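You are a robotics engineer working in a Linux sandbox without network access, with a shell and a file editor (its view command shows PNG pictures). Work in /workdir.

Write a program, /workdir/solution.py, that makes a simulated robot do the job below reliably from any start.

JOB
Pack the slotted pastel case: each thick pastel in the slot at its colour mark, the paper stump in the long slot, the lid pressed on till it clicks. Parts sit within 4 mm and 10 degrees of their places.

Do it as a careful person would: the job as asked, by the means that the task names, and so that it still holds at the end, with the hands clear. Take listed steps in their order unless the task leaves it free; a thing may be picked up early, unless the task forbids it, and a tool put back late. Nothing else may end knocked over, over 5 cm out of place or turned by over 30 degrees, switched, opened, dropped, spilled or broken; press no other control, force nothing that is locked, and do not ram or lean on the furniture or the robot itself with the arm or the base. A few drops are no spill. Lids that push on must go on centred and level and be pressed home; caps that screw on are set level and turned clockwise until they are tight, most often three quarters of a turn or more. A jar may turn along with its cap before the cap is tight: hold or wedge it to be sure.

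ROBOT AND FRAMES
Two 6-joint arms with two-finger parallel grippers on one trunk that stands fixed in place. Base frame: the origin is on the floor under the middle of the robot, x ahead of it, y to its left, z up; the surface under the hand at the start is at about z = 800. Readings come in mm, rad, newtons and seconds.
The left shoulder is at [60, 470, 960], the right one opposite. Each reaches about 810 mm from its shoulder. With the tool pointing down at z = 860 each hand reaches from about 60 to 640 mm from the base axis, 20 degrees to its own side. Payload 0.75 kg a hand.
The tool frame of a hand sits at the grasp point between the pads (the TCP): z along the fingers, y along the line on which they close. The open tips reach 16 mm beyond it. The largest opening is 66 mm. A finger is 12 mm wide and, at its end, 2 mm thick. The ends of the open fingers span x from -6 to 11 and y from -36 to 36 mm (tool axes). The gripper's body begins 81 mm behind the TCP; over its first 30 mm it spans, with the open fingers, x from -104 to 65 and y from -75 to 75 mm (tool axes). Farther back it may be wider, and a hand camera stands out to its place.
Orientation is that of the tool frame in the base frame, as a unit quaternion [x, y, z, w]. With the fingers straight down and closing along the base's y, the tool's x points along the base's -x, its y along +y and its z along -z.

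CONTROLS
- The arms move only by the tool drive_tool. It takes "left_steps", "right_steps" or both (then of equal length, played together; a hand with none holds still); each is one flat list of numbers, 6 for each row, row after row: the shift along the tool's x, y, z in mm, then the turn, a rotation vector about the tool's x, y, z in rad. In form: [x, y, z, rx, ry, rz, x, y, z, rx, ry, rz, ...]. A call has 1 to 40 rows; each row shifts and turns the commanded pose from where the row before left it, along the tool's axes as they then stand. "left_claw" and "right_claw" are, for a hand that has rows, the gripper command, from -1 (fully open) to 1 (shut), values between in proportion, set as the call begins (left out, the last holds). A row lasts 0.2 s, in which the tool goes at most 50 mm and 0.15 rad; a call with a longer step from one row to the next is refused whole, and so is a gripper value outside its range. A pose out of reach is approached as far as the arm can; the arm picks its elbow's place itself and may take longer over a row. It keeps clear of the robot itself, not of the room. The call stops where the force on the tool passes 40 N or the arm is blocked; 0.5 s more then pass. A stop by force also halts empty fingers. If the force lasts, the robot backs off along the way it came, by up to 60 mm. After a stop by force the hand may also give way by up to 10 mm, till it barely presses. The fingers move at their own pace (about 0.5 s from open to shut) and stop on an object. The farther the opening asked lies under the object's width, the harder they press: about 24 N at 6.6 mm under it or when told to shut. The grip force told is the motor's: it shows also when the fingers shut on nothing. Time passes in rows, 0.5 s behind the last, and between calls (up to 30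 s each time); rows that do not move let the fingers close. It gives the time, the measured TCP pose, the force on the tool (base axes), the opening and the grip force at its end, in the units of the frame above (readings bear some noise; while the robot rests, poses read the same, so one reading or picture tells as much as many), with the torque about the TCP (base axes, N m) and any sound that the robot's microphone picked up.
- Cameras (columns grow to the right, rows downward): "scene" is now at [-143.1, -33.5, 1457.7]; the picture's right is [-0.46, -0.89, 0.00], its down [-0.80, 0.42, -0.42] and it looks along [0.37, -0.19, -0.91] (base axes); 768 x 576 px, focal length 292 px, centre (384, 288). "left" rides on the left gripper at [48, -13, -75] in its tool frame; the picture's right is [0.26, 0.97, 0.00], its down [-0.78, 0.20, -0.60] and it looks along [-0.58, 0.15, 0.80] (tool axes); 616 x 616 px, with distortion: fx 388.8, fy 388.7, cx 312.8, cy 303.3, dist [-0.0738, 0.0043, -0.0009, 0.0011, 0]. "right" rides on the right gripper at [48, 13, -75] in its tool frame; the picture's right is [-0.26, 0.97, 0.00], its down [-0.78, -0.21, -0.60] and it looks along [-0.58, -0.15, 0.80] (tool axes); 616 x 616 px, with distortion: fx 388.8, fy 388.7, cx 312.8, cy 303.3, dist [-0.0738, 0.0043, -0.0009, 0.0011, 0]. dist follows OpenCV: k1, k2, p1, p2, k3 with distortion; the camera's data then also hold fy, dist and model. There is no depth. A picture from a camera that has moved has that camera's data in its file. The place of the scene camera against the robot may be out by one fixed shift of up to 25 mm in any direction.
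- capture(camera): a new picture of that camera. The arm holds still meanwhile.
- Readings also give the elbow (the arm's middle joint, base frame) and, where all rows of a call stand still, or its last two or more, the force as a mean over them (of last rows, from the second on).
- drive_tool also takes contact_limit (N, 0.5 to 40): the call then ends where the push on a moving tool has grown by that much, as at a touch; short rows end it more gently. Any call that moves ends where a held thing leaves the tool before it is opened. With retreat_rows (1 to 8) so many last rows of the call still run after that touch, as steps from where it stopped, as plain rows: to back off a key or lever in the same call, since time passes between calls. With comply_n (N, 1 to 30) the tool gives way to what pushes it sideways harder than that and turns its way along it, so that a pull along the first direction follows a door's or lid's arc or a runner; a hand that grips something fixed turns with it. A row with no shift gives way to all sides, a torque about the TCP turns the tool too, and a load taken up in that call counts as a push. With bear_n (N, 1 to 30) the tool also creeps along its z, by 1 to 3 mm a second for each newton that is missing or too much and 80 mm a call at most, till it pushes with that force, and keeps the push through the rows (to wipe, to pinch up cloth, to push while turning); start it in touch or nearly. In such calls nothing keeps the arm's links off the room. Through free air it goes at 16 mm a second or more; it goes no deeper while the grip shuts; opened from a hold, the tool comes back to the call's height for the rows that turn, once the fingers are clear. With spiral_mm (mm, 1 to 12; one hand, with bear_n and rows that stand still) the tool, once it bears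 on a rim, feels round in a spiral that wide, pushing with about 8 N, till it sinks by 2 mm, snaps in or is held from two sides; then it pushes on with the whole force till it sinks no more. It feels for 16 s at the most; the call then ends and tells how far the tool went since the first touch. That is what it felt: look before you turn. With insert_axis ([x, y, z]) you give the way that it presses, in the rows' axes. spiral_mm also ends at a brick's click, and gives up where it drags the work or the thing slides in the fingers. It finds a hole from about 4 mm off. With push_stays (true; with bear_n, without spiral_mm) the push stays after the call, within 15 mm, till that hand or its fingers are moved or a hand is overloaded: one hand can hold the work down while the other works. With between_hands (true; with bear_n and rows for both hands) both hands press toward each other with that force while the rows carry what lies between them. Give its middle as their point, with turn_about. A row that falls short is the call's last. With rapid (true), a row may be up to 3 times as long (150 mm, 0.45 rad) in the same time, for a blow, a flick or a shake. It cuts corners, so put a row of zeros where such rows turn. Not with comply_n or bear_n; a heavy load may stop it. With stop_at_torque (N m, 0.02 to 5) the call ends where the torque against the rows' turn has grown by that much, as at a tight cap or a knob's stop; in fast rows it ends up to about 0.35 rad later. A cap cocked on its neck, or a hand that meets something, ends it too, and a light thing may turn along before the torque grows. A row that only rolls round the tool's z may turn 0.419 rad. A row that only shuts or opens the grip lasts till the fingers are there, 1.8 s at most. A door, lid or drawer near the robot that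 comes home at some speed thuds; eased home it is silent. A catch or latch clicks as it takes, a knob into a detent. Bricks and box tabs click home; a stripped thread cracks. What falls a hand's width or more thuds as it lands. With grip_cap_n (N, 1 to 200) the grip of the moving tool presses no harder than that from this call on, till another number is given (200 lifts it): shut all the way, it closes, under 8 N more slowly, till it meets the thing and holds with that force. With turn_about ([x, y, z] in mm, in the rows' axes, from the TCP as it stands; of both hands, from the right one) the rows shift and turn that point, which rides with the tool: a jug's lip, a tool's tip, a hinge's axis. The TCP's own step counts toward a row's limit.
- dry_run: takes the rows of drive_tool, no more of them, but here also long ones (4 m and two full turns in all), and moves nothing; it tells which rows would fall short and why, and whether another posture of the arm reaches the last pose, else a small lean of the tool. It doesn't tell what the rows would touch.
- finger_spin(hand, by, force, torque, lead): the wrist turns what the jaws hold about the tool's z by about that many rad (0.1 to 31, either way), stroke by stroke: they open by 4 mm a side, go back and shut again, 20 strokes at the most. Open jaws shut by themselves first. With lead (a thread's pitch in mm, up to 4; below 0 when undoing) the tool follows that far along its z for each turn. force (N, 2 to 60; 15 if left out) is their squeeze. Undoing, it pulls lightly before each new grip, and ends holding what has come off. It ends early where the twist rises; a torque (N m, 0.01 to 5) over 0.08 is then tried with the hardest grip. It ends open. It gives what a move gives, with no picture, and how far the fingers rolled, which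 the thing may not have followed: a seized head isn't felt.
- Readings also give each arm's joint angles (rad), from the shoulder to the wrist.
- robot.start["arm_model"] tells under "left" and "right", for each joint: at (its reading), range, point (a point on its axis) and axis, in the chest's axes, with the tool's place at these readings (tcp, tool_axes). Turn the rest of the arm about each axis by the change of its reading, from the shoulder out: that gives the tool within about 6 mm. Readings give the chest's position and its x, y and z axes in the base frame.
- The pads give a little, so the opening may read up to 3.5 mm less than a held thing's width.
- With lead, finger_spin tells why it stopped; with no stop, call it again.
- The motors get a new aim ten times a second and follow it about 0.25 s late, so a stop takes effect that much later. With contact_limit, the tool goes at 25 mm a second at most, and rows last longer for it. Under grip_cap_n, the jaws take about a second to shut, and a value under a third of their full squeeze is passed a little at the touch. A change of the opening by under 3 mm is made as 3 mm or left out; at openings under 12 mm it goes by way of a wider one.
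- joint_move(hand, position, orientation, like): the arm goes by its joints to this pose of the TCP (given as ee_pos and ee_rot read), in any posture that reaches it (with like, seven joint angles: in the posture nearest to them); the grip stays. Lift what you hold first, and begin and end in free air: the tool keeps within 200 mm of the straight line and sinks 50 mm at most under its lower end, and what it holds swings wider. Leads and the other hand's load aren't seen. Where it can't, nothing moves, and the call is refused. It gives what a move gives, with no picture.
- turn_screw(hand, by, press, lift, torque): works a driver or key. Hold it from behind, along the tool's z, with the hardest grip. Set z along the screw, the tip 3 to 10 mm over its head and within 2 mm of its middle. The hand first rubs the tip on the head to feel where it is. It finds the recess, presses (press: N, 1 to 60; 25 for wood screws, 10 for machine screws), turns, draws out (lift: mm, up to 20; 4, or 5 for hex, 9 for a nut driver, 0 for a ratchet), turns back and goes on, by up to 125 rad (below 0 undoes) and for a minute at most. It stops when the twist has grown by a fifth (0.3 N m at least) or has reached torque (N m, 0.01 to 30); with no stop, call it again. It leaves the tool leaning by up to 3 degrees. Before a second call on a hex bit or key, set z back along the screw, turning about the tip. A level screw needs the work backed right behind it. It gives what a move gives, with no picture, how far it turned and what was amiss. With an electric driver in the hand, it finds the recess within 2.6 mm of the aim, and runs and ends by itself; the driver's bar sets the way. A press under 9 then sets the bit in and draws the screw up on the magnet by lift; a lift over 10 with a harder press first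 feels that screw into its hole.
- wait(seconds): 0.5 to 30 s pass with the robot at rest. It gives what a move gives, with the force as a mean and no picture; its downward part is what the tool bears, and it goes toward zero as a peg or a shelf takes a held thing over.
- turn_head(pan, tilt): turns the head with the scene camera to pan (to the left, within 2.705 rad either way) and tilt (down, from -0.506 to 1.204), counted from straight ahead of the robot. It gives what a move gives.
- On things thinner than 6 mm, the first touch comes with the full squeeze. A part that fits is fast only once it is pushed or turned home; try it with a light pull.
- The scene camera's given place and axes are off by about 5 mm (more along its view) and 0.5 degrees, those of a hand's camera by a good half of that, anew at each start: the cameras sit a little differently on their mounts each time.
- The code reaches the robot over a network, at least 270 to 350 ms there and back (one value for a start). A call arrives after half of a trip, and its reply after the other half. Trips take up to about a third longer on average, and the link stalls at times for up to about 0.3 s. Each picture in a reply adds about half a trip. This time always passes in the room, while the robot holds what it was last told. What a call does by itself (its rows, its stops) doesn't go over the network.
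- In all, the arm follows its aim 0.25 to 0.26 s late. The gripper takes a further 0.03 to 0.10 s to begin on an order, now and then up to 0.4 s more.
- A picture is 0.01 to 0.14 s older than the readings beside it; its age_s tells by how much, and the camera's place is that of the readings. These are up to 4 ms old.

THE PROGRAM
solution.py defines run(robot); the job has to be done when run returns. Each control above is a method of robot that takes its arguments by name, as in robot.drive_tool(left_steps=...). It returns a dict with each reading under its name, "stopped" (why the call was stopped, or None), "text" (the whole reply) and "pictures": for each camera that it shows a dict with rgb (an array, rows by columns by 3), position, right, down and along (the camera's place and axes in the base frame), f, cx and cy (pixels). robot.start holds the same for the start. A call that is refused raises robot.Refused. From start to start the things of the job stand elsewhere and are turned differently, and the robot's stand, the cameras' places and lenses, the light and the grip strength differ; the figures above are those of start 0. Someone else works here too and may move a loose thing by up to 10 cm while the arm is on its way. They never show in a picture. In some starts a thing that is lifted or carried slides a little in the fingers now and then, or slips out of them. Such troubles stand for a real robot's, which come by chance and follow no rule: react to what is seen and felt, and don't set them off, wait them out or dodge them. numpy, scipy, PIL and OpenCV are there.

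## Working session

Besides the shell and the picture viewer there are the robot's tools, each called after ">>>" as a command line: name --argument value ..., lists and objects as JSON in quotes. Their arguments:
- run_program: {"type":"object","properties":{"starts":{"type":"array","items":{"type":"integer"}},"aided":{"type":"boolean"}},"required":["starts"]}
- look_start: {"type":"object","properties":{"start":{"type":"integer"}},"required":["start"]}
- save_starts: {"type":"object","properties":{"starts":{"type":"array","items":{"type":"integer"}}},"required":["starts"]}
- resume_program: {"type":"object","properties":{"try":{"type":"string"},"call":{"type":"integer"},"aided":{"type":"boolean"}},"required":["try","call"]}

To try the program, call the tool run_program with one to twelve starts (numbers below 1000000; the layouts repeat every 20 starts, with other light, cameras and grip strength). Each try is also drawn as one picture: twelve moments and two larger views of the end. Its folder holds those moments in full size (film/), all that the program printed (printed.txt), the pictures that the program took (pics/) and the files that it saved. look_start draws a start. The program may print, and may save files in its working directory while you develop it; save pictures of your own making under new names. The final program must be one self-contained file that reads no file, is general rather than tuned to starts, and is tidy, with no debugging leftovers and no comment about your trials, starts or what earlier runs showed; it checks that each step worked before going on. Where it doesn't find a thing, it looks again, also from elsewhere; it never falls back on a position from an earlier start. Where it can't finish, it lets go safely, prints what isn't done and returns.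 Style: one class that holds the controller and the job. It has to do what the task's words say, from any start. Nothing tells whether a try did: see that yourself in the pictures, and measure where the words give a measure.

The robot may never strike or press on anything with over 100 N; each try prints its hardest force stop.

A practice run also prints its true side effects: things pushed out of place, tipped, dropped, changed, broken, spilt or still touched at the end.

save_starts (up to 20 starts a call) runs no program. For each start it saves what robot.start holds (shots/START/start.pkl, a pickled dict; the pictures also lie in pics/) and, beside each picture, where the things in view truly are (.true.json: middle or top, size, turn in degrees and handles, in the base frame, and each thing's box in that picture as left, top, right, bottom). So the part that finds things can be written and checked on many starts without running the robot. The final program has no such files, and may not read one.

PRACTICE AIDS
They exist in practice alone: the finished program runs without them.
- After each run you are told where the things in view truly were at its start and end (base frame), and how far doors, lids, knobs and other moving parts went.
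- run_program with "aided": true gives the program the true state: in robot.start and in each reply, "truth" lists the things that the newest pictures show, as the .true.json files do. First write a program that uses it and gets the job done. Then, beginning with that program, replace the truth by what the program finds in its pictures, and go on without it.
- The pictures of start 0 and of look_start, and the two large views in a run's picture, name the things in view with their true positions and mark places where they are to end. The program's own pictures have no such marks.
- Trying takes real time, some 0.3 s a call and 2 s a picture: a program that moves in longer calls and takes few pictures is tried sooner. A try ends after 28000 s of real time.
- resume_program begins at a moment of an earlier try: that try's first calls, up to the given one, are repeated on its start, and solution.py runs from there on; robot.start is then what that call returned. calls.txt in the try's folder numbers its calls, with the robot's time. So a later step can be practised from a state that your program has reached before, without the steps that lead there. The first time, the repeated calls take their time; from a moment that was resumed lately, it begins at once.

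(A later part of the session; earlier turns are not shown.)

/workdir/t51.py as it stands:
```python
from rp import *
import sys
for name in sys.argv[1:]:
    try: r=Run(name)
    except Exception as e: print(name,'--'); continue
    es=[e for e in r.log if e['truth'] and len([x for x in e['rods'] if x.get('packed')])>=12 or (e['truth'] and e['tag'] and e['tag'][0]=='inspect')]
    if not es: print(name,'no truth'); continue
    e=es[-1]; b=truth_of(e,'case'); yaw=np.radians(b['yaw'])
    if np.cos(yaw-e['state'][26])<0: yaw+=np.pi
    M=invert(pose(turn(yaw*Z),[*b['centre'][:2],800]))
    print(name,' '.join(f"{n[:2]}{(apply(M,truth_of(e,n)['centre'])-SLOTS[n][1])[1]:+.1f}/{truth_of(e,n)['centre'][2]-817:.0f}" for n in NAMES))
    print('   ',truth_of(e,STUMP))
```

>>> run_program --starts '[141,149,156,162,163,167,168,170,172,174]' --aided true

```text
start 141: the program ran to its end; ended at 2566 s after 1346 calls; force stops 1, the hardest at 40 N; side effects: none; picture: runs/014_start141/film.png
truly, at the start (base frame, mm): slotted pastel case middle [431.0, -140.0, 810.0], turned -84.0 degrees; thick cream pastel middle [358.0, 107.0, 814.0], turned -9.0 degrees; thick yellow pastel middle [456.0, 249.0, 814.0], turned -9.0 degrees; thick pink pastel middle [431.0, 95.0, 814.0], turned -9.0 degrees; thick orange pastel middle [383.0, 261.0, 814.0], turned -9.0 degrees; thick red pastel middle [377.0, 223.0, 814.0], turned -9.0 degrees; thick brown pastel middle [330.0, 150.0, 814.0], turned 176.0 degrees; thick white pastel middle [443.0, 173.0, 814.0], turned -9.0 degrees; thick grey pastel middle [450.0, 211.0, 814.0], turned -9.0 degrees; thick teal pastel middle [370.0, 184.0, 814.0], turned -9.0 degrees; thick blue pastel middle [352.0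, 69.0, 814.0], turned -9.0 degrees; thick purple pastel middle [437.0, 134.0, 814.0], turned -9.0 degrees; thick black pastel middle [425.0, 57.0, 814.0], turned -9.0 degrees; thick paper stump middle [426.0, 296.0, 814.0], turned -9.0 degrees; pastel case lid middle [416.0, -467.0, 821.0], turned 100.0 degrees; ribbed sorting board middle [407.0, 178.0, 805.0], turned -99.0 degrees
truly, at the end (base frame, mm): slotted pastel case middle [431.0, -140.0, 810.0], turned -84.0 degrees; pastel case lid middle [431.0, -140.0, 838.0], turned 96.0 degrees; ribbed sorting board middle [407.0, 178.0, 805.0], turned -99.0 degrees; cream pastel middle [588.0, -374.0, 807.0], turned -52.0 degrees; graphite stick middle [571.0, -141.0, 803.0], turned 122.0 degrees; blank pastel card middle [655.0, 295.0, 803.0], turned -88.0 degrees; oak moulding sample middle [580.0, -95.0, 805.0], turned 108.0 degrees; sunset painting middle [681.0, -352.0, 808.0], turned -63.0 degrees; walnut moulding sample middle [626.0, -99.0, 805.0], turned 108.0 degrees; blending stump middle [625.0, 71.0, 805.0], turned -6.0 degrees; microfibre cloth middle [680.0, 523.0, 811.0], its own corners [[598.0, 601.0, 803.0], [596.0, 591.0, 809.0], [584.0, 585.0, 812.0], [605.0, 602.0, 820.0]], 27% lying open; sanding block middle [672.0, -104.0, 810.0], turned -89.0 degrees; fixative pump middle [720.0, 125.0, 996.0], slid to -0.0 (shut 0.0, open 6.0)
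truly, parts that move: fixative pump slides from 0 (shut) to 6 (open) mm: -0 at the start, -0 to -0 on the way, -0 at the end
Setback: the grey rod slipped out of the left hand.
Setback: the black rod slipped out of the right hand.
Setback: the black rod slipped out of the right hand.
Setback: the left hand missed the black rod.
Setback: the yellow rod slipped out of the right hand.
Setback: the red rod slipped out of the right hand.
Setback: the stump rod slipped out of the right hand.
!! 448 stopped in row 1 (right hand): the force on the tool passed its limit at 40 N (the readings are from after the
The case is packed and shut.
cpu 509 pics 448 clock 2565

start 149: the program ran to its end; ended at 1939 s after 1164 calls; force stops 0; side effects: none; picture: runs/014_start149/film.png
truly, at the start (base frame, mm): slotted pastel case middle [534.0, -107.0, 810.0], turned -93.0 degrees; thick cream pastel middle [453.0, 158.0, 814.0], turned -4.0 degrees; thick yellow pastel middle [538.0, 309.0, 814.0], turned -4.0 degrees; thick pink pastel middle [598.0, 147.0, 808.0], turned 79.0 degrees; thick orange pastel middle [465.0, 314.0, 814.0], turned -4.0 degrees; thick red pastel middle [461.0, 275.0, 814.0], turned -4.0 degrees; thick brown pastel middle [456.0, 198.0, 814.0], turned -4.0 degrees; thick white pastel middle [532.0, 231.0, 814.0], turned -4.0 degrees; thick grey pastel middle [535.0, 270.0, 814.0], turned -4.0 degrees; thick teal pastel middle [458.0, 236.0, 814.0], turned -4.0 degrees; thick blue pastel middle [429.0, 85.0, 811.0], turned -66.0 degrees; thick purple pastel middle [530.0, 192.0, 814.0], turned -4.0 degrees; thick black pastel middle [524.0, 114.0, 814.0], turned -4.0 degrees; thick paper stump middle [504.0, 352.0,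 814.0], turned -4.0 degrees; pastel case lid middle [528.0, -414.0, 821.0], turned -94.0 degrees; ribbed sorting board middle [495.0, 234.0, 805.0], turned -94.0 degrees
truly, at the end (base frame, mm): slotted pastel case middle [534.0, -107.0, 810.0], turned -93.0 degrees; thick cream pastel middle [500.0, 3.0, 817.0], turned -2.0 degrees; thick yellow pastel middle [498.0, -34.0, 817.0], turned -3.0 degrees; thick orange pastel middle [495.0, -103.0, 817.0], turned -3.0 degrees; thick red pastel middle [493.0, -144.0, 818.0], turned -3.0 degrees; thick brown pastel middle [492.0, -177.0, 818.0], turned -1.0 degrees; pastel case lid middle [534.0, -107.0, 838.0], turned -93.0 degrees; ribbed sorting board middle [494.0, 234.0, 805.0], turned -95.0 degrees; cream pastel middle [688.0, -324.0, 807.0], turned -52.0 degrees; graphite stick middle [671.0, -91.0, 803.0], turned 122.0 degrees
Setback: not all rods are in their slots.
Setback: not all rods are in their slots.
The case is packed and shut.
cpu 149 pics 290 clock 1939

start 156: the program ran to its end; ended at 1227 s after 725 calls; force stops 0; side effects: none; picture: runs/014_start156/film.png
truly, at the start (base frame, mm): slotted pastel case middle [534.0, -44.0, 810.0], turned -83.0 degrees; thick cream pastel middle [470.0, 204.0, 814.0], turned 2.0 degrees; thick yellow pastel middle [600.0, 314.0, 808.0], turned 90.0 degrees; thick pink pastel middle [544.0, 207.0, 814.0], turned 2.0 degrees; thick orange pastel middle [466.0, 360.0, 814.0], turned 2.0 degrees; thick red pastel middle [467.0, 321.0, 814.0], turned 2.0 degrees; thick brown pastel middle [469.0, 244.0, 814.0], turned 2.0 degrees; thick white pastel middle [541.0, 285.0, 814.0], turned 2.0 degrees; thick grey pastel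 middle [541.0, 324.0, 814.0], turned 2.0 degrees; thick teal pastel middle [467.0, 283.0, 814.0], turned 2.0 degrees; thick blue pastel middle [471.0, 165.0, 814.0], turned 2.0 degrees; thick purple pastel middle [543.0, 246.0, 814.0], turned 2.0 degrees; thick black pastel middle [545.0, 168.0, 814.0], turned 2.0 degrees; thick paper stump middle [501.0, 403.0, 814.0], turned 2.0 degrees; pastel case lid middle [547.0, -356.0, 821.0], turned -92.0 degrees; ribbed sorting board middle [505.0, 284.0, 805.0], turned -88.0 degrees
truly, at the end (base frame, mm): slotted pastel case middle [534.0, -44.0, 810.0], turned -83.0 degrees; pastel case lid middle [534.0, -44.0, 838.0], turned -83.0 degrees; ribbed sorting board middle [505.0, 285.0, 805.0], turned -88.0 degrees; cream pastel middle [688.0, -274.0, 807.0], turned -52.0 degrees
truly, parts that move: fixative pump slides from 0 (shut) to 6 (open) mm: -0 at the start, -0 to -0 on the way, -0 at the end
The case is packed and shut.
cpu 93 pics 166 clock 1227

start 162: the program ran to its end; ended at 3633 s after 1685 calls; force stops 1, the hardest at 40 N; side effects: none; picture: runs/014_start162/film.png
truly, at the start (base frame, mm): slotted pastel case middle [338.0, -163.0, 810.0], turned -87.0 degrees; thick cream pastel middle [314.0, 96.0, 814.0], turned 6.0 degrees; thick yellow pastel middle [369.0, 260.0, 814.0], turned 7.0 degrees; thick pink pastel middle [445.0, 60.0, 811.0], turned -41.0 degrees; thick orange pastel middle [296.0, 252.0, 814.0], turned 7.0 degrees; thick red pastel middle [300.0, 213.0, 814.0], turned 7.0 degrees; thick brown pastel middle [309.0, 135.0, 814.0], turned 7.0 degrees; thick white pastel middle [378.0, 182.0, 814.0], turned 7.0 degrees; thick grey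 pastel middle [374.0, 221.0, 814.0], turned 7.0 degrees; thick teal pastel middle [304.0, 174.0, 814.0], turned 7.0 degrees; thick blue pastel middle [318.0, 58.0, 814.0], turned 7.0 degrees; thick purple pastel middle [383.0, 144.0, 814.0], turned 7.0 degrees; thick black pastel middle [346.0, 11.0, 808.0], turned 172.0 degrees; thick paper stump middle [328.0, 296.0, 814.0], turned 7.0 degrees; pastel case lid middle [338.0, -458.0, 821.0], turned -92.0 degrees; ribbed sorting board middle [341.0, 178.0, 805.0], turned -83.0 degrees
truly, at the end (base frame, mm): slotted pastel case middle [376.0, -161.0, 810.0], turned -110.0 degrees; thick cream pastel middle [316.0, 97.0, 814.0], turned 9.0 degrees; thick yellow pastel middle [365.0, 264.0, 814.0], turned 8.0 degrees; thick pink pastel middle [453.0, 65.0, 808.0], turned -55.0 degrees; thick orange pastel middle [293.0, 253.0, 814.0], turned 5.0 degrees; thick red pastel middle [302.0, 215.0, 814.0], turned 8.0 degrees; thick brown pastel middle [310.0, 136.0, 814.0], turned 9.0 degrees; thick white pastel middle [450.0, -73.0, 817.0], turned -21.0 degrees; thick grey pastel middle [545.0, -81.0, 814.0], turned -149.0 degrees; thick teal pastel middle [427.0, -141.0, 817.0], turned -20.0 degrees; thick blue pastel middle [415.0, -175.0, 817.0], turned 161.0 degrees; thick purple pastel middle [385.0, 147.0, 814.0], turned 9.0 degrees; thick black pastel middle [346.0, 11.0, 808.0], turned 172.0 degrees; thick paper stump middle [328.0, 293.0, 814.0], turned 8.0 degrees; pastel case lid middle [338.0, -458.0, 821.0], turned -92.0 degrees; ribbed sorting board middle [343.0, 180.0, 805.0], turned -82.0 degrees
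!! 80 stopped in row 3 (right hand): the force on the tool passed its limit at 40 N (the readings are from after the
Setback: the right arm was stopped: stopped in row 3 (right hand): the force on the tool passed its limit at 40 N (the readings are from after the stop); the commanded pose is now the measured one.
While laying down what was held, the case was not found.
Setback: the left hand missed the ends of the grey rod.
Setback: the left hand missed the grey rod.
Setback: the left hand missed the grey rod.
Setback: the left hand missed the ends of the grey rod.
Setback: the left hand missed the ends of the grey rod.
Setback: the left hand missed the grey rod.
Setback: the left hand missed the grey rod.
Setback: the left hand missed the grey rod.
Setback: the left hand missed the ends of the grey rod.
Not done: the lid is not on; not in their slots: grey, purple, black, cream, yellow, pink, orange, red, brown, stump.
cpu 1057 pics 652 clock 3632

start 163: the program ran to its end; ended at 1392 s after 756 calls; force stops 0; side effects: none; picture: runs/014_start163/film.png
truly, at the start (base frame, mm): slotted pastel case middle [491.0, -133.0, 810.0], turned -93.0 degrees; thick cream pastel middle [443.0, 114.0, 814.0], turned 11.0 degrees; thick yellow pastel middle [486.0, 281.0, 814.0], turned 11.0 degrees; thick pink pastel middle [515.0, 128.0, 814.0], turned 11.0 degrees; thick orange pastel middle [414.0, 268.0, 814.0], turned 11.0 degrees; thick red pastel middle [421.0, 229.0, 814.0], turned 11.0 degrees; thick brown pastel middle [435.0, 153.0, 814.0], turned 11.0 degrees; thick white pastel middle [500.0, 205.0, 814.0], turned 11.0 degrees; thick grey pastel middle [493.0, 243.0, 814.0], turned 11.0 degrees; thick teal pastel middle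 [428.0, 191.0, 814.0], turned 11.0 degrees; thick blue pastel middle [450.0, 76.0, 814.0], turned 11.0 degrees; thick purple pastel middle [508.0, 166.0, 814.0], turned 11.0 degrees; thick black pastel middle [522.0, 90.0, 814.0], turned 11.0 degrees; thick paper stump middle [442.0, 315.0, 814.0], turned 11.0 degrees; pastel case lid middle [479.0, -444.0, 821.0], turned -101.0 degrees; ribbed sorting board middle [464.0, 198.0, 805.0], turned -79.0 degrees
truly, at the end (base frame, mm): slotted pastel case middle [491.0, -133.0, 810.0], turned -93.0 degrees; thick orange pastel middle [448.0, -131.0, 817.0], turned -1.0 degrees; thick red pastel middle [448.0, -166.0, 817.0], turned -8.0 degrees; thick brown pastel middle [445.0, -201.0, 817.0], turned -3.0 degrees; pastel case lid middle [491.0, -133.0, 838.0], turned -93.0 degrees; ribbed sorting board middle [463.0, 199.0, 805.0], turned -80.0 degrees; cream pastel middle [638.0, -374.0, 807.0], turned -52.0 degrees; blank pastel card middle [705.0, 295.0, 803.0], turned -88.0 degrees; oak moulding sample middle [630.0, -95.0, 805.0], turned 108.0 degrees; sunset painting middle [731.0, -352.0, 808.0], turned -63.0 degrees
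Setback: the cream rod has slid too far to be handed over.
The case is packed and shut.
cpu 125 pics 199 clock 1392

start 167: the program ran to its end; ended at 1163 s after 663 calls; force stops 0; side effects: none; picture: runs/014_start167/film.png
truly, at the start (base frame, mm): slotted pastel case middle [443.0, -49.0, 810.0], turned -88.0 degrees; thick cream pastel middle [349.0, 203.0, 814.0], turned -6.0 degrees; thick yellow pastel middle [438.0, 351.0, 814.0], turned -6.0 degrees; thick pink pastel middle [418.0, 115.0, 808.0], turned 178.0 degrees; thick orange pastel middle [364.0, 358.0, 814.0], turned -6.0 degrees; thick red pastel middle [360.0, 319.0, 814.0], turned -6.0 degrees; thick brown pastel middle [353.0, 242.0, 814.0], turned -6.0 degrees; thick white pastel middle [430.0, 274.0, 814.0], turned -6.0 degrees; thick grey pastel middle [434.0, 312.0, 814.0], turned -6.0 degrees; thick teal pastel middle [356.0, 281.0, 814.0], turned -6.0 degrees; thick blue pastel middle [345.0, 164.0, 814.0], turned -6.0 degrees; thick purple pastel middle [426.0, 235.0, 814.0], turned -6.0 degrees; thick black pastel middle [418.0, 157.0, 814.0], turned -6.0 degrees; thick paper stump middle [405.0, 396.0, 814.0], turned -6.0 degrees; pastel case lid middle [417.0, -361.0, 821.0], turned 91.0 degrees; ribbed sorting board middle [393.0, 277.0, 805.0], turned -96.0 degrees
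truly, at the end (base frame, mm): slotted pastel case middle [443.0, -50.0, 810.0], turned -88.0 degrees; thick cream pastel middle [398.0, 57.0, 817.0], turned 2.0 degrees; thick yellow pastel middle [402.0, 20.0, 817.0], turned 2.0 degrees; thick pink pastel middle [400.0, -14.0, 817.0], turned -179.0 degrees; thick orange pastel middle [403.0, -53.0, 817.0], turned 4.0 degrees; thick red pastel middle [405.0, -85.0, 817.0], turned 2.0 degrees; thick brown pastel middle [407.0, -123.0, 818.0], turned 4.0 degrees; pastel case lid middle [443.0, -50.0, 838.0], turned 92.0 degrees; ribbed sorting board middle [393.0, 276.0, 805.0], turned -96.0 degrees; cream pastel middle [588.0, -274.0, 807.0], turned -52.0 degrees; blank pastel card middle [655.0, 395.0, 803.0], turned -88.0 degrees; blending stump middle [625.0, 171.0, 805.0], turned -6.0 degrees; pencil middle [640.0, 145.0, 804.0], turned 3.0 degrees; sunset painting middle [681.0, -252.0, 808.0], turned -63.0 degrees; fixative pump middle [720.0, 225.0, 996.0], slid to -0.0 (shut 0.0, open 6.0); fixative bottle middle [720.0, 225.0, 890.0], turned -90.0 degrees
truly, parts that move: fixative pump slides from 0 (shut) to 6 (open) mm: -0 at the start, -0 to -0 on the way, -0 at the end
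The case is packed and shut.
cpu 90 pics 164 clock 1162

start 168: the program ran to its end; ended at 1217 s after 717 calls; force stops 0; side effects: none; picture: runs/014_start168/film.png
truly, at the start (base frame, mm): slotted pastel case middle [327.0, -83.0, 810.0], turned -88.0 degrees; thick cream pastel middle [317.0, 147.0, 814.0], turned 6.0 degrees; thick yellow pastel middle [374.0, 310.0, 814.0], turned 6.0 degrees; thick pink pastel middle [391.0, 155.0, 814.0], turned 6.0 degrees; thick orange pastel middle [301.0, 302.0, 814.0], turned 6.0 degrees; thick red pastel middle [305.0, 263.0, 814.0], turned 6.0 degrees; thick brown pastel middle [313.0, 186.0, 814.0], turned 6.0 degrees; thick white pastel middle [382.0, 233.0, 814.0], turned 6.0 degrees; thick grey pastel middle [378.0, 272.0, 814.0], turned 6.0 degrees; thick teal pastel middle [309.0, 225.0, 814.0], turned 6.0 degrees; thick blue pastel middle [321.0, 108.0, 814.0], turned 6.0 degrees; thick purple pastel middle [387.0, 194.0, 814.0], turned 6.0 degrees; thick black pastel middle [395.0, 116.0, 814.0], turned 6.0 degrees; thick paper stump middle [333.0, 347.0, 814.0], turned 6.0 degrees; pastel case lid middle [369.0, -398.0, 821.0], turned -103.0 degrees; ribbed sorting board middle [346.0, 229.0, 805.0], turned -84.0 degrees
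truly, at the end (base frame, mm): slotted pastel case middle [327.0, -83.0, 810.0], turned -88.0 degrees; pastel case lid middle [327.0, -83.0, 838.0], turned -88.0 degrees; ribbed sorting board middle [347.0, 220.0, 805.0], turned -84.0 degrees; cream pastel middle [538.0, -324.0, 807.0], turned -52.0 degrees; blank pastel card middle [605.0, 345.0, 803.0], turned -88.0 degrees; graphite stick middle [521.0, -91.0, 803.0], turned 122.0 degrees; sunset painting middle [631.0, -302.0, 808.0], turned -63.0 degrees; blending stump middle [575.0, 121.0, 805.0], turned -6.0 degrees; oak moulding sample middle [530.0, -45.0, 805.0], turned 108.0 degrees; fixative pump middle [670.0, 175.0, 996.0], slid to -0.0 (shut 0.0, open 6.0); pencil middle [590.0, 95.0, 804.0], turned 3.0 degrees; fixative bottle middle [670.0, 175.0, 890.0], turned -90.0 degrees; walnut moulding sample middle [576.0, -49.0, 805.0], turned 108.0 degrees; terracotta pastel middle [671.0, -482.0, 811.0], turned -92.0 degrees; brown pastel middle [663.0, -522.0, 813.0], turned -119.0 degrees; microfibre cloth middle [630.0, 573.0, 811.0], its own corners [[548.0, 651.0, 803.0], [546.0, 640.0, 809.0], [534.0, 634.0, 812.0], [555.0, 652.0, 820.0]], 27% lying open
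truly, parts that move: fixative pump slides from 0 (shut) to 6 (open) mm: -0 at the start, -0 to -0 on the way, -0 at the end
Setback: not all rods are in their slots.
The case is packed and shut.
cpu 110 pics 185 clock 1217

start 170: the program ran to its end; ended at 1632 s after 941 calls; force stops 0; side effects: none; picture: runs/014_start170/film.png
truly, at the start (base frame, mm): slotted pastel case middle [435.0, -138.0, 810.0], turned -97.0 degrees; thick cream pastel middle [342.0, 110.0, 814.0], turned -2.0 degrees; thick yellow pastel middle [421.0, 263.0, 814.0], turned -2.0 degrees; thick pink pastel middle [416.0, 107.0, 814.0], turned -2.0 degrees; thick orange pastel middle [348.0, 266.0, 814.0], turned -2.0 degrees; thick red pastel middle [346.0, 227.0, 814.0], turned -2.0 degrees; thick brown pastel middle [343.0, 149.0, 814.0], turned -2.0 degrees; thick white pastel middle [498.0, 111.0, 808.0], turned 85.0 degrees; thick grey pastel middle [420.0, 224.0, 814.0], turned -2.0 degrees; thick teal pastel middle [344.0, 188.0, 814.0], turned -2.0 degrees; thick blue pastel middle [340.0, 71.0, 814.0], turned -2.0 degrees; thick purple pastel middle [417.0, 146.0, 814.0], turned -2.0 degrees; thick black pastel middle [414.0, 68.0, 814.0], turned -2.0 degrees; thick paper stump middle [386.0, 306.0, 814.0], turned -2.0 degrees; pastel case lid middle [402.0, -463.0, 821.0], turned -87.0 degrees; ribbed sorting board middle [381.0, 187.0, 805.0], turned -92.0 degrees
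truly, at the end (base frame, mm): slotted pastel case middle [436.0, -138.0, 810.0], turned -96.0 degrees; thick cream pastel middle [407.0, -27.0, 817.0], turned -5.0 degrees; thick yellow pastel middle [404.0, -65.0, 817.0], turned -5.0 degrees; thick pink pastel middle [398.0, -99.0, 817.0], turned -7.0 degrees; thick orange pastel middle [393.0, -133.0, 817.0], turned -6.0 degrees; thick red pastel middle [393.0, -168.0, 817.0], turned -7.0 degrees; pastel case lid middle [436.0, -138.0, 838.0], turned -96.0 degrees; ribbed sorting board middle [383.0, 187.0, 805.0], turned -92.0 degrees; cream pastel middle [588.0, -374.0, 807.0], turned -52.0 degrees; graphite stick middle [571.0, -141.0, 803.0], turned 122.0 degrees; oak moulding sample middle [580.0, -95.0, 805.0], turned 108.0 degrees; blank pastel card middle [655.0, 295.0, 803.0], turned -88.0 degrees; sunset painting middle [681.0, -352.0, 808.0], turned -63.0 degrees; walnut moulding sample middle [626.0, -99.0, 805.0], turned 108.0 degrees; microfibre cloth middle [680.0, 523.0, 811.0], its own corners [[598.0, 601.0, 803.0], [596.0, 590.0, 809.0], [584.0, 584.0, 812.0], [605.0, 602.0, 820.0]], 27% lying open; blending stump middle [625.0, 71.0, 805.0], turned -6.0 degrees
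Setback: not all rods are in their slots.
The case is packed and shut.
cpu 126 pics 237 clock 1632

start 172: the program ran to its end; ended at 1172 s after 674 calls; force stops 0; side effects: none; picture: runs/014_start172/film.png
truly, at the start (base frame, mm): slotted pastel case middle [402.0, -106.0, 810.0], turned 84.0 degrees; thick cream pastel middle [373.0, 137.0, 814.0], turned 0.0 degrees; thick yellow pastel middle [499.0, 289.0, 811.0], turned -4.0 degrees; thick pink pastel middle [447.0, 137.0, 814.0], turned 0.0 degrees; thick orange pastel middle [373.0, 293.0, 814.0], turned 0.0 degrees; thick red pastel middle [373.0, 254.0, 814.0], turned 0.0 degrees; thick brown pastel middle [373.0, 176.0, 814.0], turned 0.0 degrees; thick white pastel middle [447.0, 215.0, 814.0], turned 0.0 degrees; thick grey pastel middle [447.0, 254.0, 814.0], turned 0.0 degrees; thick teal pastel middle [323.0, 220.0, 808.0], turned -99.0 degrees; thick blue pastel middle [373.0, 98.0, 814.0], turned 0.0 degrees; thick purple pastel middle [447.0, 176.0, 814.0], turned 0.0 degrees; thick black pastel middle [500.0, 81.0, 808.0], turned -118.0 degrees; thick paper stump middle [410.0, 334.0, 814.0], turned 0.0 degrees; pastel case lid middle [431.0, -417.0, 821.0], turned -86.0 degrees; ribbed sorting board middle [410.0, 215.0, 805.0], turned -90.0 degrees
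truly, at the end (base frame, mm): slotted pastel case middle [402.0, -106.0, 810.0], turned 84.0 degrees; thick grey pastel middle [357.0, -174.0, 817.0], turned -4.0 degrees; thick teal pastel middle [355.0, -140.0, 817.0], turned 174.0 degrees; thick blue pastel middle [359.0, -102.0, 817.0], turned -2.0 degrees; thick purple pastel middle [365.0, -69.0, 817.0], turned -6.0 degrees; thick black pastel middle [370.0, -30.0, 817.0], turned 173.0 degrees; thick paper stump middle [413.0, 1.0, 817.0], turned -6.0 degrees; pastel case lid middle [402.0, -106.0, 838.0], turned -96.0 degrees; ribbed sorting board middle [410.0, 211.0, 805.0], turned -90.0 degrees; cream pastel middle [588.0, -324.0, 807.0], turned -52.0 degrees; blank pastel card middle [655.0, 345.0, 803.0], turned -88.0 degrees; graphite stick middle [571.0, -91.0, 803.0], turned 122.0 degrees; sunset painting middle [681.0, -302.0, 808.0], turned -63.0 degrees; blending stump middle [625.0, 121.0, 805.0], turned -6.0 degrees; oak moulding sample middle [580.0, -45.0, 805.0], turned 108.0 degrees; pencil middle [640.0, 95.0, 804.0], turned 3.0 degrees
The case is packed and shut.
cpu 93 pics 166 clock 1172

start 174: the program ran to its end; ended at 1264 s after 746 calls; force stops 0; side effects: none; picture: runs/014_start174/film.png
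truly, at the start (base frame, mm): slotted pastel case middle [487.0, -195.0, 810.0], turned 86.0 degrees; thick cream pastel middle [450.0, 27.0, 814.0], turned 2.0 degrees; thick yellow pastel middle [517.0, 186.0, 814.0], turned 2.0 degrees; thick pink pastel middle [524.0, 30.0, 814.0], turned 2.0 degrees; thick orange pastel middle [443.0, 183.0, 814.0], turned 2.0 degrees; thick red pastel middle [445.0, 144.0, 814.0], turned 2.0 degrees; thick brown pastel middle [448.0, 66.0, 814.0], turned 2.0 degrees; thick white pastel middle [520.0, 108.0, 814.0], turned 2.0 degrees; thick grey pastel middle [519.0, 147.0, 814.0], turned 2.0 degrees; thick teal pastel middle [446.0, 105.0, 814.0], turned 2.0 degrees; thick blue pastel middle [451.0, -12.0, 814.0], turned 2.0 degrees; thick purple pastel middle [522.0, 69.0, 814.0], turned 2.0 degrees; thick black pastel middle [525.0, -9.0, 814.0], turned 2.0 degrees; thick paper stump middle [478.0, 225.0, 814.0], turned 2.0 degrees; pastel case lid middle [506.0, -502.0, 821.0], turned 84.0 degrees; ribbed sorting board middle [483.0, 106.0, 805.0], turned -88.0 degrees
truly, at the end (base frame, mm): slotted pastel case middle [486.0, -195.0, 810.0], turned 86.0 degrees; thick grey pastel middle [442.0, -263.0, 817.0], turned -4.0 degrees; thick teal pastel middle [443.0, -229.0, 817.0], turned -6.0 degrees; thick blue pastel middle [447.0, -192.0, 817.0], turned -4.0 degrees; thick black pastel middle [453.0, -118.0, 817.0], turned -3.0 degrees; pastel case lid middle [486.0, -195.0, 838.0], turned 86.0 degrees; ribbed sorting board middle [485.0, 104.0, 805.0], turned -88.0 degrees; graphite stick middle [671.0, -191.0, 803.0], turned 122.0 degrees; cream pastel middle [688.0, -424.0, 807.0], turned -52.0 degrees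; oak moulding sample middle [680.0, -145.0, 805.0], turned 108.0 degrees
!! 107 stopped in row 2 (left hand): the held thing left the tool; the commanded pose is now the measured one
The case is packed and shut.
cpu 95 pics 172 clock 1264
```

```bash
cd /workdir && python3 t51.py $(ls runs | grep ^014) | grep -v "^  "; for s in 162 149; do echo == $s; grep -v -E "transfer .* lift|slot doubt.*True|\] lid " runs/014_start$s/events.txt | cut -c1-190 | head -42; done
```

```text
014_start141 wh-3.7/0 gr+2.7/0 te-3.5/0 bl-2.1/0 pu+1.3/0 bl+0.6/0 cr-4.7/0 ye-0.3/0 pi-1.2/0 or+2.2/0 re-2.6/0 br-2.6/1 st-2.4/0
014_start149 wh+0.1/1 gr-3.9/0 te-4.0/0 bl-3.1/0 pu+1.8/0 bl+0.4/0 cr+0.6/0 ye+0.5/0 pi+2.3/0 or+1.1/0 re+0.3/1 br+2.0/1 st+0.7/0
014_start156 wh-1.0/0 gr+1.0/0 te-0.7/0 bl-0.9/0 pu+0.5/0 bl-1.8/1 cr+1.4/0 ye-2.3/0 pi+0.3/0 or+2.8/0 re+2.5/1 br-1.5/1 st+0.9/0
014_start162 wh-0.9/0 gr+91.1/-3 te+0.8/0 bl+1.1/0 pu-137.2/-3 bl-127.3/-9 cr-104.3/-3 ye-115.4/-3 pi+35.4/-9 or-179.3/-3 re-157.8/-3 br-123.6/-3 st-200.4/-3
014_start163 wh+2.0/0 gr+3.1/0 te-1.0/0 bl+1.9/0 pu-0.2/0 bl+1.5/0 cr+3.6/0 ye+0.5/0 pi+1.5/0 or-2.7/0 re-0.9/0 br-2.1/0 st+0.7/0
014_start167 wh+2.5/0 gr-0.7/0 te-2.0/0 bl-3.3/0 pu+1.4/0 bl+1.2/1 cr-1.0/0 ye+1.8/0 pi-1.5/0 or+1.2/0 re+1.1/0 br+1.7/1 st+0.2/0
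014_start168 wh+1.5/0 gr-0.8/0 te+0.0/0 bl-4.3/0 pu+0.6/0 bl+0.2/0 cr+1.1/0 ye+0.8/0 pi-1.5/0 or+0.3/0 re+1.0/1 br+0.8/1 st+1.2/0
014_start170 wh-1.3/0 gr-0.9/0 te+1.3/0 bl+1.0/0 pu-0.1/0 bl+0.6/0 cr-0.1/0 ye+0.7/0 pi-1.7/0 or-3.1/0 re+0.6/0 br+2.7/1 st+0.1/0
014_start172 wh+1.6/0 gr-3.5/0 te+1.9/0 bl+2.9/0 pu+0.5/0 bl-0.5/0 cr+0.9/0 ye-3.3/0 pi-0.6/0 or-1.8/0 re+1.0/1 br-0.4/1 st-0.7/0
014_start174 wh+1.3/0 gr-0.2/0 te+1.2/0 bl-0.2/0 pu-2.6/0 bl-1.0/0 cr+0.6/0 ye+2.1/0 pi-1.3/0 or-1.9/1 re-2.1/0 br-2.0/1 st+2.6/0
== 162
[33 t123] examine black [351.3  10.6 806.5] 0.35 -> 0.36 4.2 [40. 38. 34. 46.] [-112.   22.   18.  -70.]
[33 t123] stock 13 [('black', 0.39, 1.3)] 0
[33 t141] fingers left 0 0.0
[33 t141] the left hand missed the black rod
[33 t141] recover 0.0 65.9
[33 t148] fingers left 26 15.2
[33 t159] fingers left 26 16.0
[35 t171] [([338.0, -163.0, 810.0], -87.0), ([341.0, 179.0, 805.0], -83.0)]
[35 t182] fingers left 21 26.2
[35 t195] fingers left 21 26.2
[35 t204] fingers left 0 0.0
[35 t204] the left hand missed the black rod
[35 t204] recover 0.0 65.9
[35 t212] fingers left 26 16.2
[37 t223] [([338.0, -163.0, 810.0], -87.0), ([341.0, 180.0, 805.0], -83.0)]
[47 t276] examine black [350.9  10.9 806.2] 0.35 -> 0.35 3.9 [38. 40. 47. 33.] [-109.   24.   23.  -67.]
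[47 t276] stock 13 [('black', 0.39, 1.5)] 0
[64 t412] deep 5
[64 t422] fingers right 24 15.7
[64 t425] fingers right 11.7 15.2
[64 t434] fingers right 24 15.7
[64 t436] fingers right 11.7 15.2
[77 t525] aim blue None
[80 t556] deep 8
[80 t562] recover 30.2 15.7
[92 t614] fingers right 30 16.0
[92 t616] fingers right 12.0 15.7
[92 t625] fingers right 30 16.0
[92 t628] fingers right 12.0 15.7
[92 t637] fingers right 30 16.0
[92 t639] fingers right 12.0 15.7
[92 t648] fingers right 30 16.0
[92 t651] fingers right 12.0 15.7
[92 t662] fingers right 26 16.0
[92 t665] fingers right 12.0 15.7
[93 t675] moved case [-28.2  18.5 -20.5] 256 256
[100 t696] slot doubt white [None, None] False
[103 t706] slot doubt grey [None, None] False
[106 t716] slot doubt teal [None, None] False
[116 t779] examine black [350.3  10.2 805.9] 0.35 -> 0.35 4.3 [35. 42. 48. 34.] [-156.    2.  -23. -112.]
[119 t789] examine white [383.2 215.5 812.7] 0.35 -> 0.32 -1.0 [23. 46. 23. 41.] [ 4.  2. 10. 15.]
[129 t847] examine grey [549.  -83.  811.5] 0.61 -> 0.63 -99.0 [63. 63. 64. 64.] None
== 149
[33 t119] examine black [522.7 111.7 810.5] 0.35 -> 0.36 4.2 [48. 47. 53. 53.] [-63.   1. -24. -38.]
[33 t119] stock 13 [('stump', 0.51, 3.2)] 0
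[49 t249] slid right [-2.3 -0.1  0.7] -7
[115 t741] moved case [-3.2  0.2  0.1] 35 41
[117 t768] moved case [3.2 0.3 0. ] 43 45
[145 t994] fingers left 21 26.1
[166 t1180] moved board [-0.4  6.9 -0.2] 80 93
[183 t1262] recover 29.7 66.0
[194 t1304] stock 13 [] 11
[194 t1304] by ends grey ll lift 7.8 4.5 pitch 28 28
[195 t1316] aim grey 4
[197 t1337] slid left [ 2.4 -0.5 -2.3] -7
[203 t1371] by ends cream rr lift 8.3 8.0 pitch 35 35
[204 t1380] aim cream 3
[213 t1449] aim grey 5
[235 t1575] recover 30.4 65.7
[246 t1617] stock 13 [] 11
[246 t1617] by ends grey ll lift 7.8 4.5 pitch 28 28
[255 t1692] by ends cream rr lift 8.3 8.0 pitch 35 35
[290 t1924] heard snap
[290 t1926] press 0.0 [0.1 0.1 9.4] [ 1.3  1.6 -1.6] [-7.1, -6.8, 20.4]
```

```bash
cd /workdir && for s in 163 174 168 170; do echo == $s; grep -v -E "transfer .* lift|slot doubt.*True|\] lid |heard snap" runs/014_start$s/events.txt | cut -c1-170 | head -14; done; echo == 141; grep -E "dropped|recover|fingers|press|heard|moved|aim|slid" runs/014_start141/events.txt | cut -c1-150 | head -30
```

```text
== 163
[34 t131] examine stump [441.2 315.5 809.1] 0.52 -> 0.56 8.4 [43. 71. 41. 63.] [12. -1. -5. 32.]
[37 t141] examine black [526.4  90.5 810.9] 0.36 -> 0.36 4.2 [34. 45. 50. 45.] [-69.  -3. -21. -32.]
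[37 t141] stock 13 [('stump', 0.56, 2.9)] 0
[93 t630] aim cream 6
[94 t632] aim cream 4
[95 t653] slid left [-9.5 -0.   0.1] -2
[96 t658] recover 16.4 66.0
[119 t788] examine stump [438.4 317.1 812. ] 0.52 -> 0.6 9.9 [43. 72. 48. 67.] [12. -2. -5. 31.]
[119 t788] stock 13 [('stump', 0.6, 2.9)] 7
[124 t820] moved board [ 0.5  4.8 -0.1] 76 77
[129 t874] moved board [-0.5 -4.2  0. ] 26 26
[199 t1377] press 0.0 [-0.2 -0.3  8.6] [ 0.7 -0.2 -1.5] [-2.3, -1.8, 19.4]
== 174
[33 t120] examine stump [477.8 226.2 811.5] 0.54 -> 0.5 7.7 [36. 68. 32. 61.] [ 6.  3. -6. 34.]
[36 t129] examine black [527.8  -9.7 811.3] 0.35 -> 0.33 3.5 [28. 47. 51. 44.] [-67.  -1. -19. -42.]
[36 t129] stock 13 [('black', 0.41, 1.3)] 0
[40 t153] slid left [ 2.8  0.  -0.5] -7
[78 t464] by ends black lr lift 5.3 5.2 pitch 35 0
[80 t490] fingers left 21 26.2
[85 t544] slid right [3.4 0.5 0.1] 1
[105 t721] by ends pink lr lift 4.8 5.2 pitch 28 0
[147 t1086] aim stump 5
[148 t1088] aim stump 4
[172 t1250] press 0.0 [ 0.3 -0.1  9. ] [ 0.6 -0.2 -1.2] [-3.7, -2.9, 19.5]
== 168
[34 t127] examine black [394.5 114.9 810.1] 0.36 -> 0.36 4.1 [39. 43. 50. 50.] [-64.  -1. -27. -30.]
[34 t127] stock 13 [] 0
[89 t558] aim yellow 3
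[120 t779] aim brown 3
[132 t882] moved board [-1.9  5.   0.1] 71 71
[143 t936] recover 29.8 65.8
[154 t981] stock 13 [] 11
[154 t981] by ends white ll lift 5.5 2.2 pitch 0 0
[159 t1035] by ends cream ll lift 5.5 5.2 pitch 0 0
[185 t1204] press 0.0 [-0.1  0.6 10. ] [ 0.2  0.7 -0.9] [-5.2, -7.0, 19.3]
== 170
[33 t126] examine black [424.4  60.7 809.7] 0.34 -> 0.36 4.3 [43. 44. 49. 49.] [-66.  -2. -22. -42.]
[33 t126] stock 13 [('stump', 0.5, 3.2)] 0
[74 t471] fingers left 21 26.2
[88 t591] slid right [ 4.2  0.3 -0.3] -1
[92 t628] fingers left 21 26.2
[151 t1106] aim stump 5
[167 t1194] recover 29.7 66.1
[187 t1269] stock 13 [] 10
[187 t1269] by ends white rl lift 5.5 2.2 pitch 0 0
[199 t1351] by ends grey rr lift 5.5 6.9 pitch 0 0
[205 t1409] by ends cream rr lift 6.4 6.1 pitch 10 10
[237 t1619] press 0.0 [1.6 1.1 9.5] [ 0.6  0.8 -0.7] [-4.7, -3.3, 20.0]
== 141
[48 t219] dropped grey
[48 t219] recover 24.3 65.9
[64 t318] fingers left 0 45.2 lr lift 2.5 5.2 pitch 0 0
[110 t718] dropped black
[110 t718] recover 29.6 24.3
[196 t1106] aim black None
[197 t1130] recover 65.7 0.0
[213 t1212] moved board [1.3 2.3 0. ] 101 122
[252 t1405] aim black None
[253 t1407] aim black 5
[254 t1427] fingers left 0 0.0
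[254 t1427] recover 0.0 65.9
[289 t1593] aim black None
[306 t1739] dropped yellow
[306 t1739] recover 30.2 24.3
[364 t2103] dropped red
[364 t2103] recover 30.2 24.3
[397 t2293] moved board [ 0.8  5.  -0.1] 46 54
[397 t2311] dropped stump
[397 t2311] recover 29.8 23.9
[448 t2549] heard snap
[448 t2551] press 0.0 [-0.   1.8 11.4] [ 0.9  0.4 -1.8] [-5.9, -3.3, 21.1]
```

```bash
cd /workdir && ls && cat build.sh && wc -l src/*.py && ls runs | tail -30
```

```text
ba.py
base_probe.py
build.sh
ed.py
fit2.py
fit3.py
fitcase.py
g.py
gen.py
kd.pkl
kfit.py
kfit2.py
kin.py
mont.py
pics
q.py
rp.py
runs
shots
solution.py
src
start0
t1.py
t10.py
t11.py
t12.py
t13.py
t14.py
t15.py
t16.py
t17.py
t18.py
t19.py
t2.py
t20.py
t21.py
t22.py
t23.py
t24.py
t25.py
t26.py
t27.py
t28.py
t29.py
t3.py
t30.py
t31.py
t32.py
t33.py
t4.py
t40.py
t41.py
t42.py
t43.py
t44.py
t45.py
t46.py
t47.py
t48.py
t5.py
t50.py
t51.py
t52.py
t53.py
t54.py
t55.py
t56.py
t57.py
t58.py
t59.py
t6.py
t60.py
t61.py
t62.py
t63.py
t64.py
t65.py
t66.py
t67.py
t68.py
t69.py
t7.py
t70.py
t71.py
t72.py
t73.py
t74.py
t75.py
t8.py
t9.py
t_plan.py
t_sum.py
t_sum2.py
zoom.py
cat src/a_*.py src/b_*.py src/c_*.py src/d_*.py src/e_*.py src/y_dev.py ${1:-src/z_test.py} > solution.py 2>/dev/null; python3 -c "import solution"
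   495 src/a_geometry.py
   264 src/b_rods.py
   387 src/c_control.py
   173 src/c_stock.py
   308 src/d_rods.py
   208 src/e_job.py
    76 src/y_dev.py
    38 src/z_aided.py
    59 src/z_exp.py
    21 src/z_fric.py
    32 src/z_lid.py
     1 src/z_none.py
     5 src/z_run.py
    20 src/z_test.py
  2087 total
011_start117
012_start120
012_start122
012_start124
012_start125
012_start131
012_start132
012_start134
012_start137
013_start141
013_start143
013_start147
013_start148
013_start149
013_start150
013_start153
013_start155
013_start156
013_start158
013_start159
014_start141
014_start149
014_start156
014_start162
014_start163
014_start167
014_start168
014_start170
014_start172
014_start174
```

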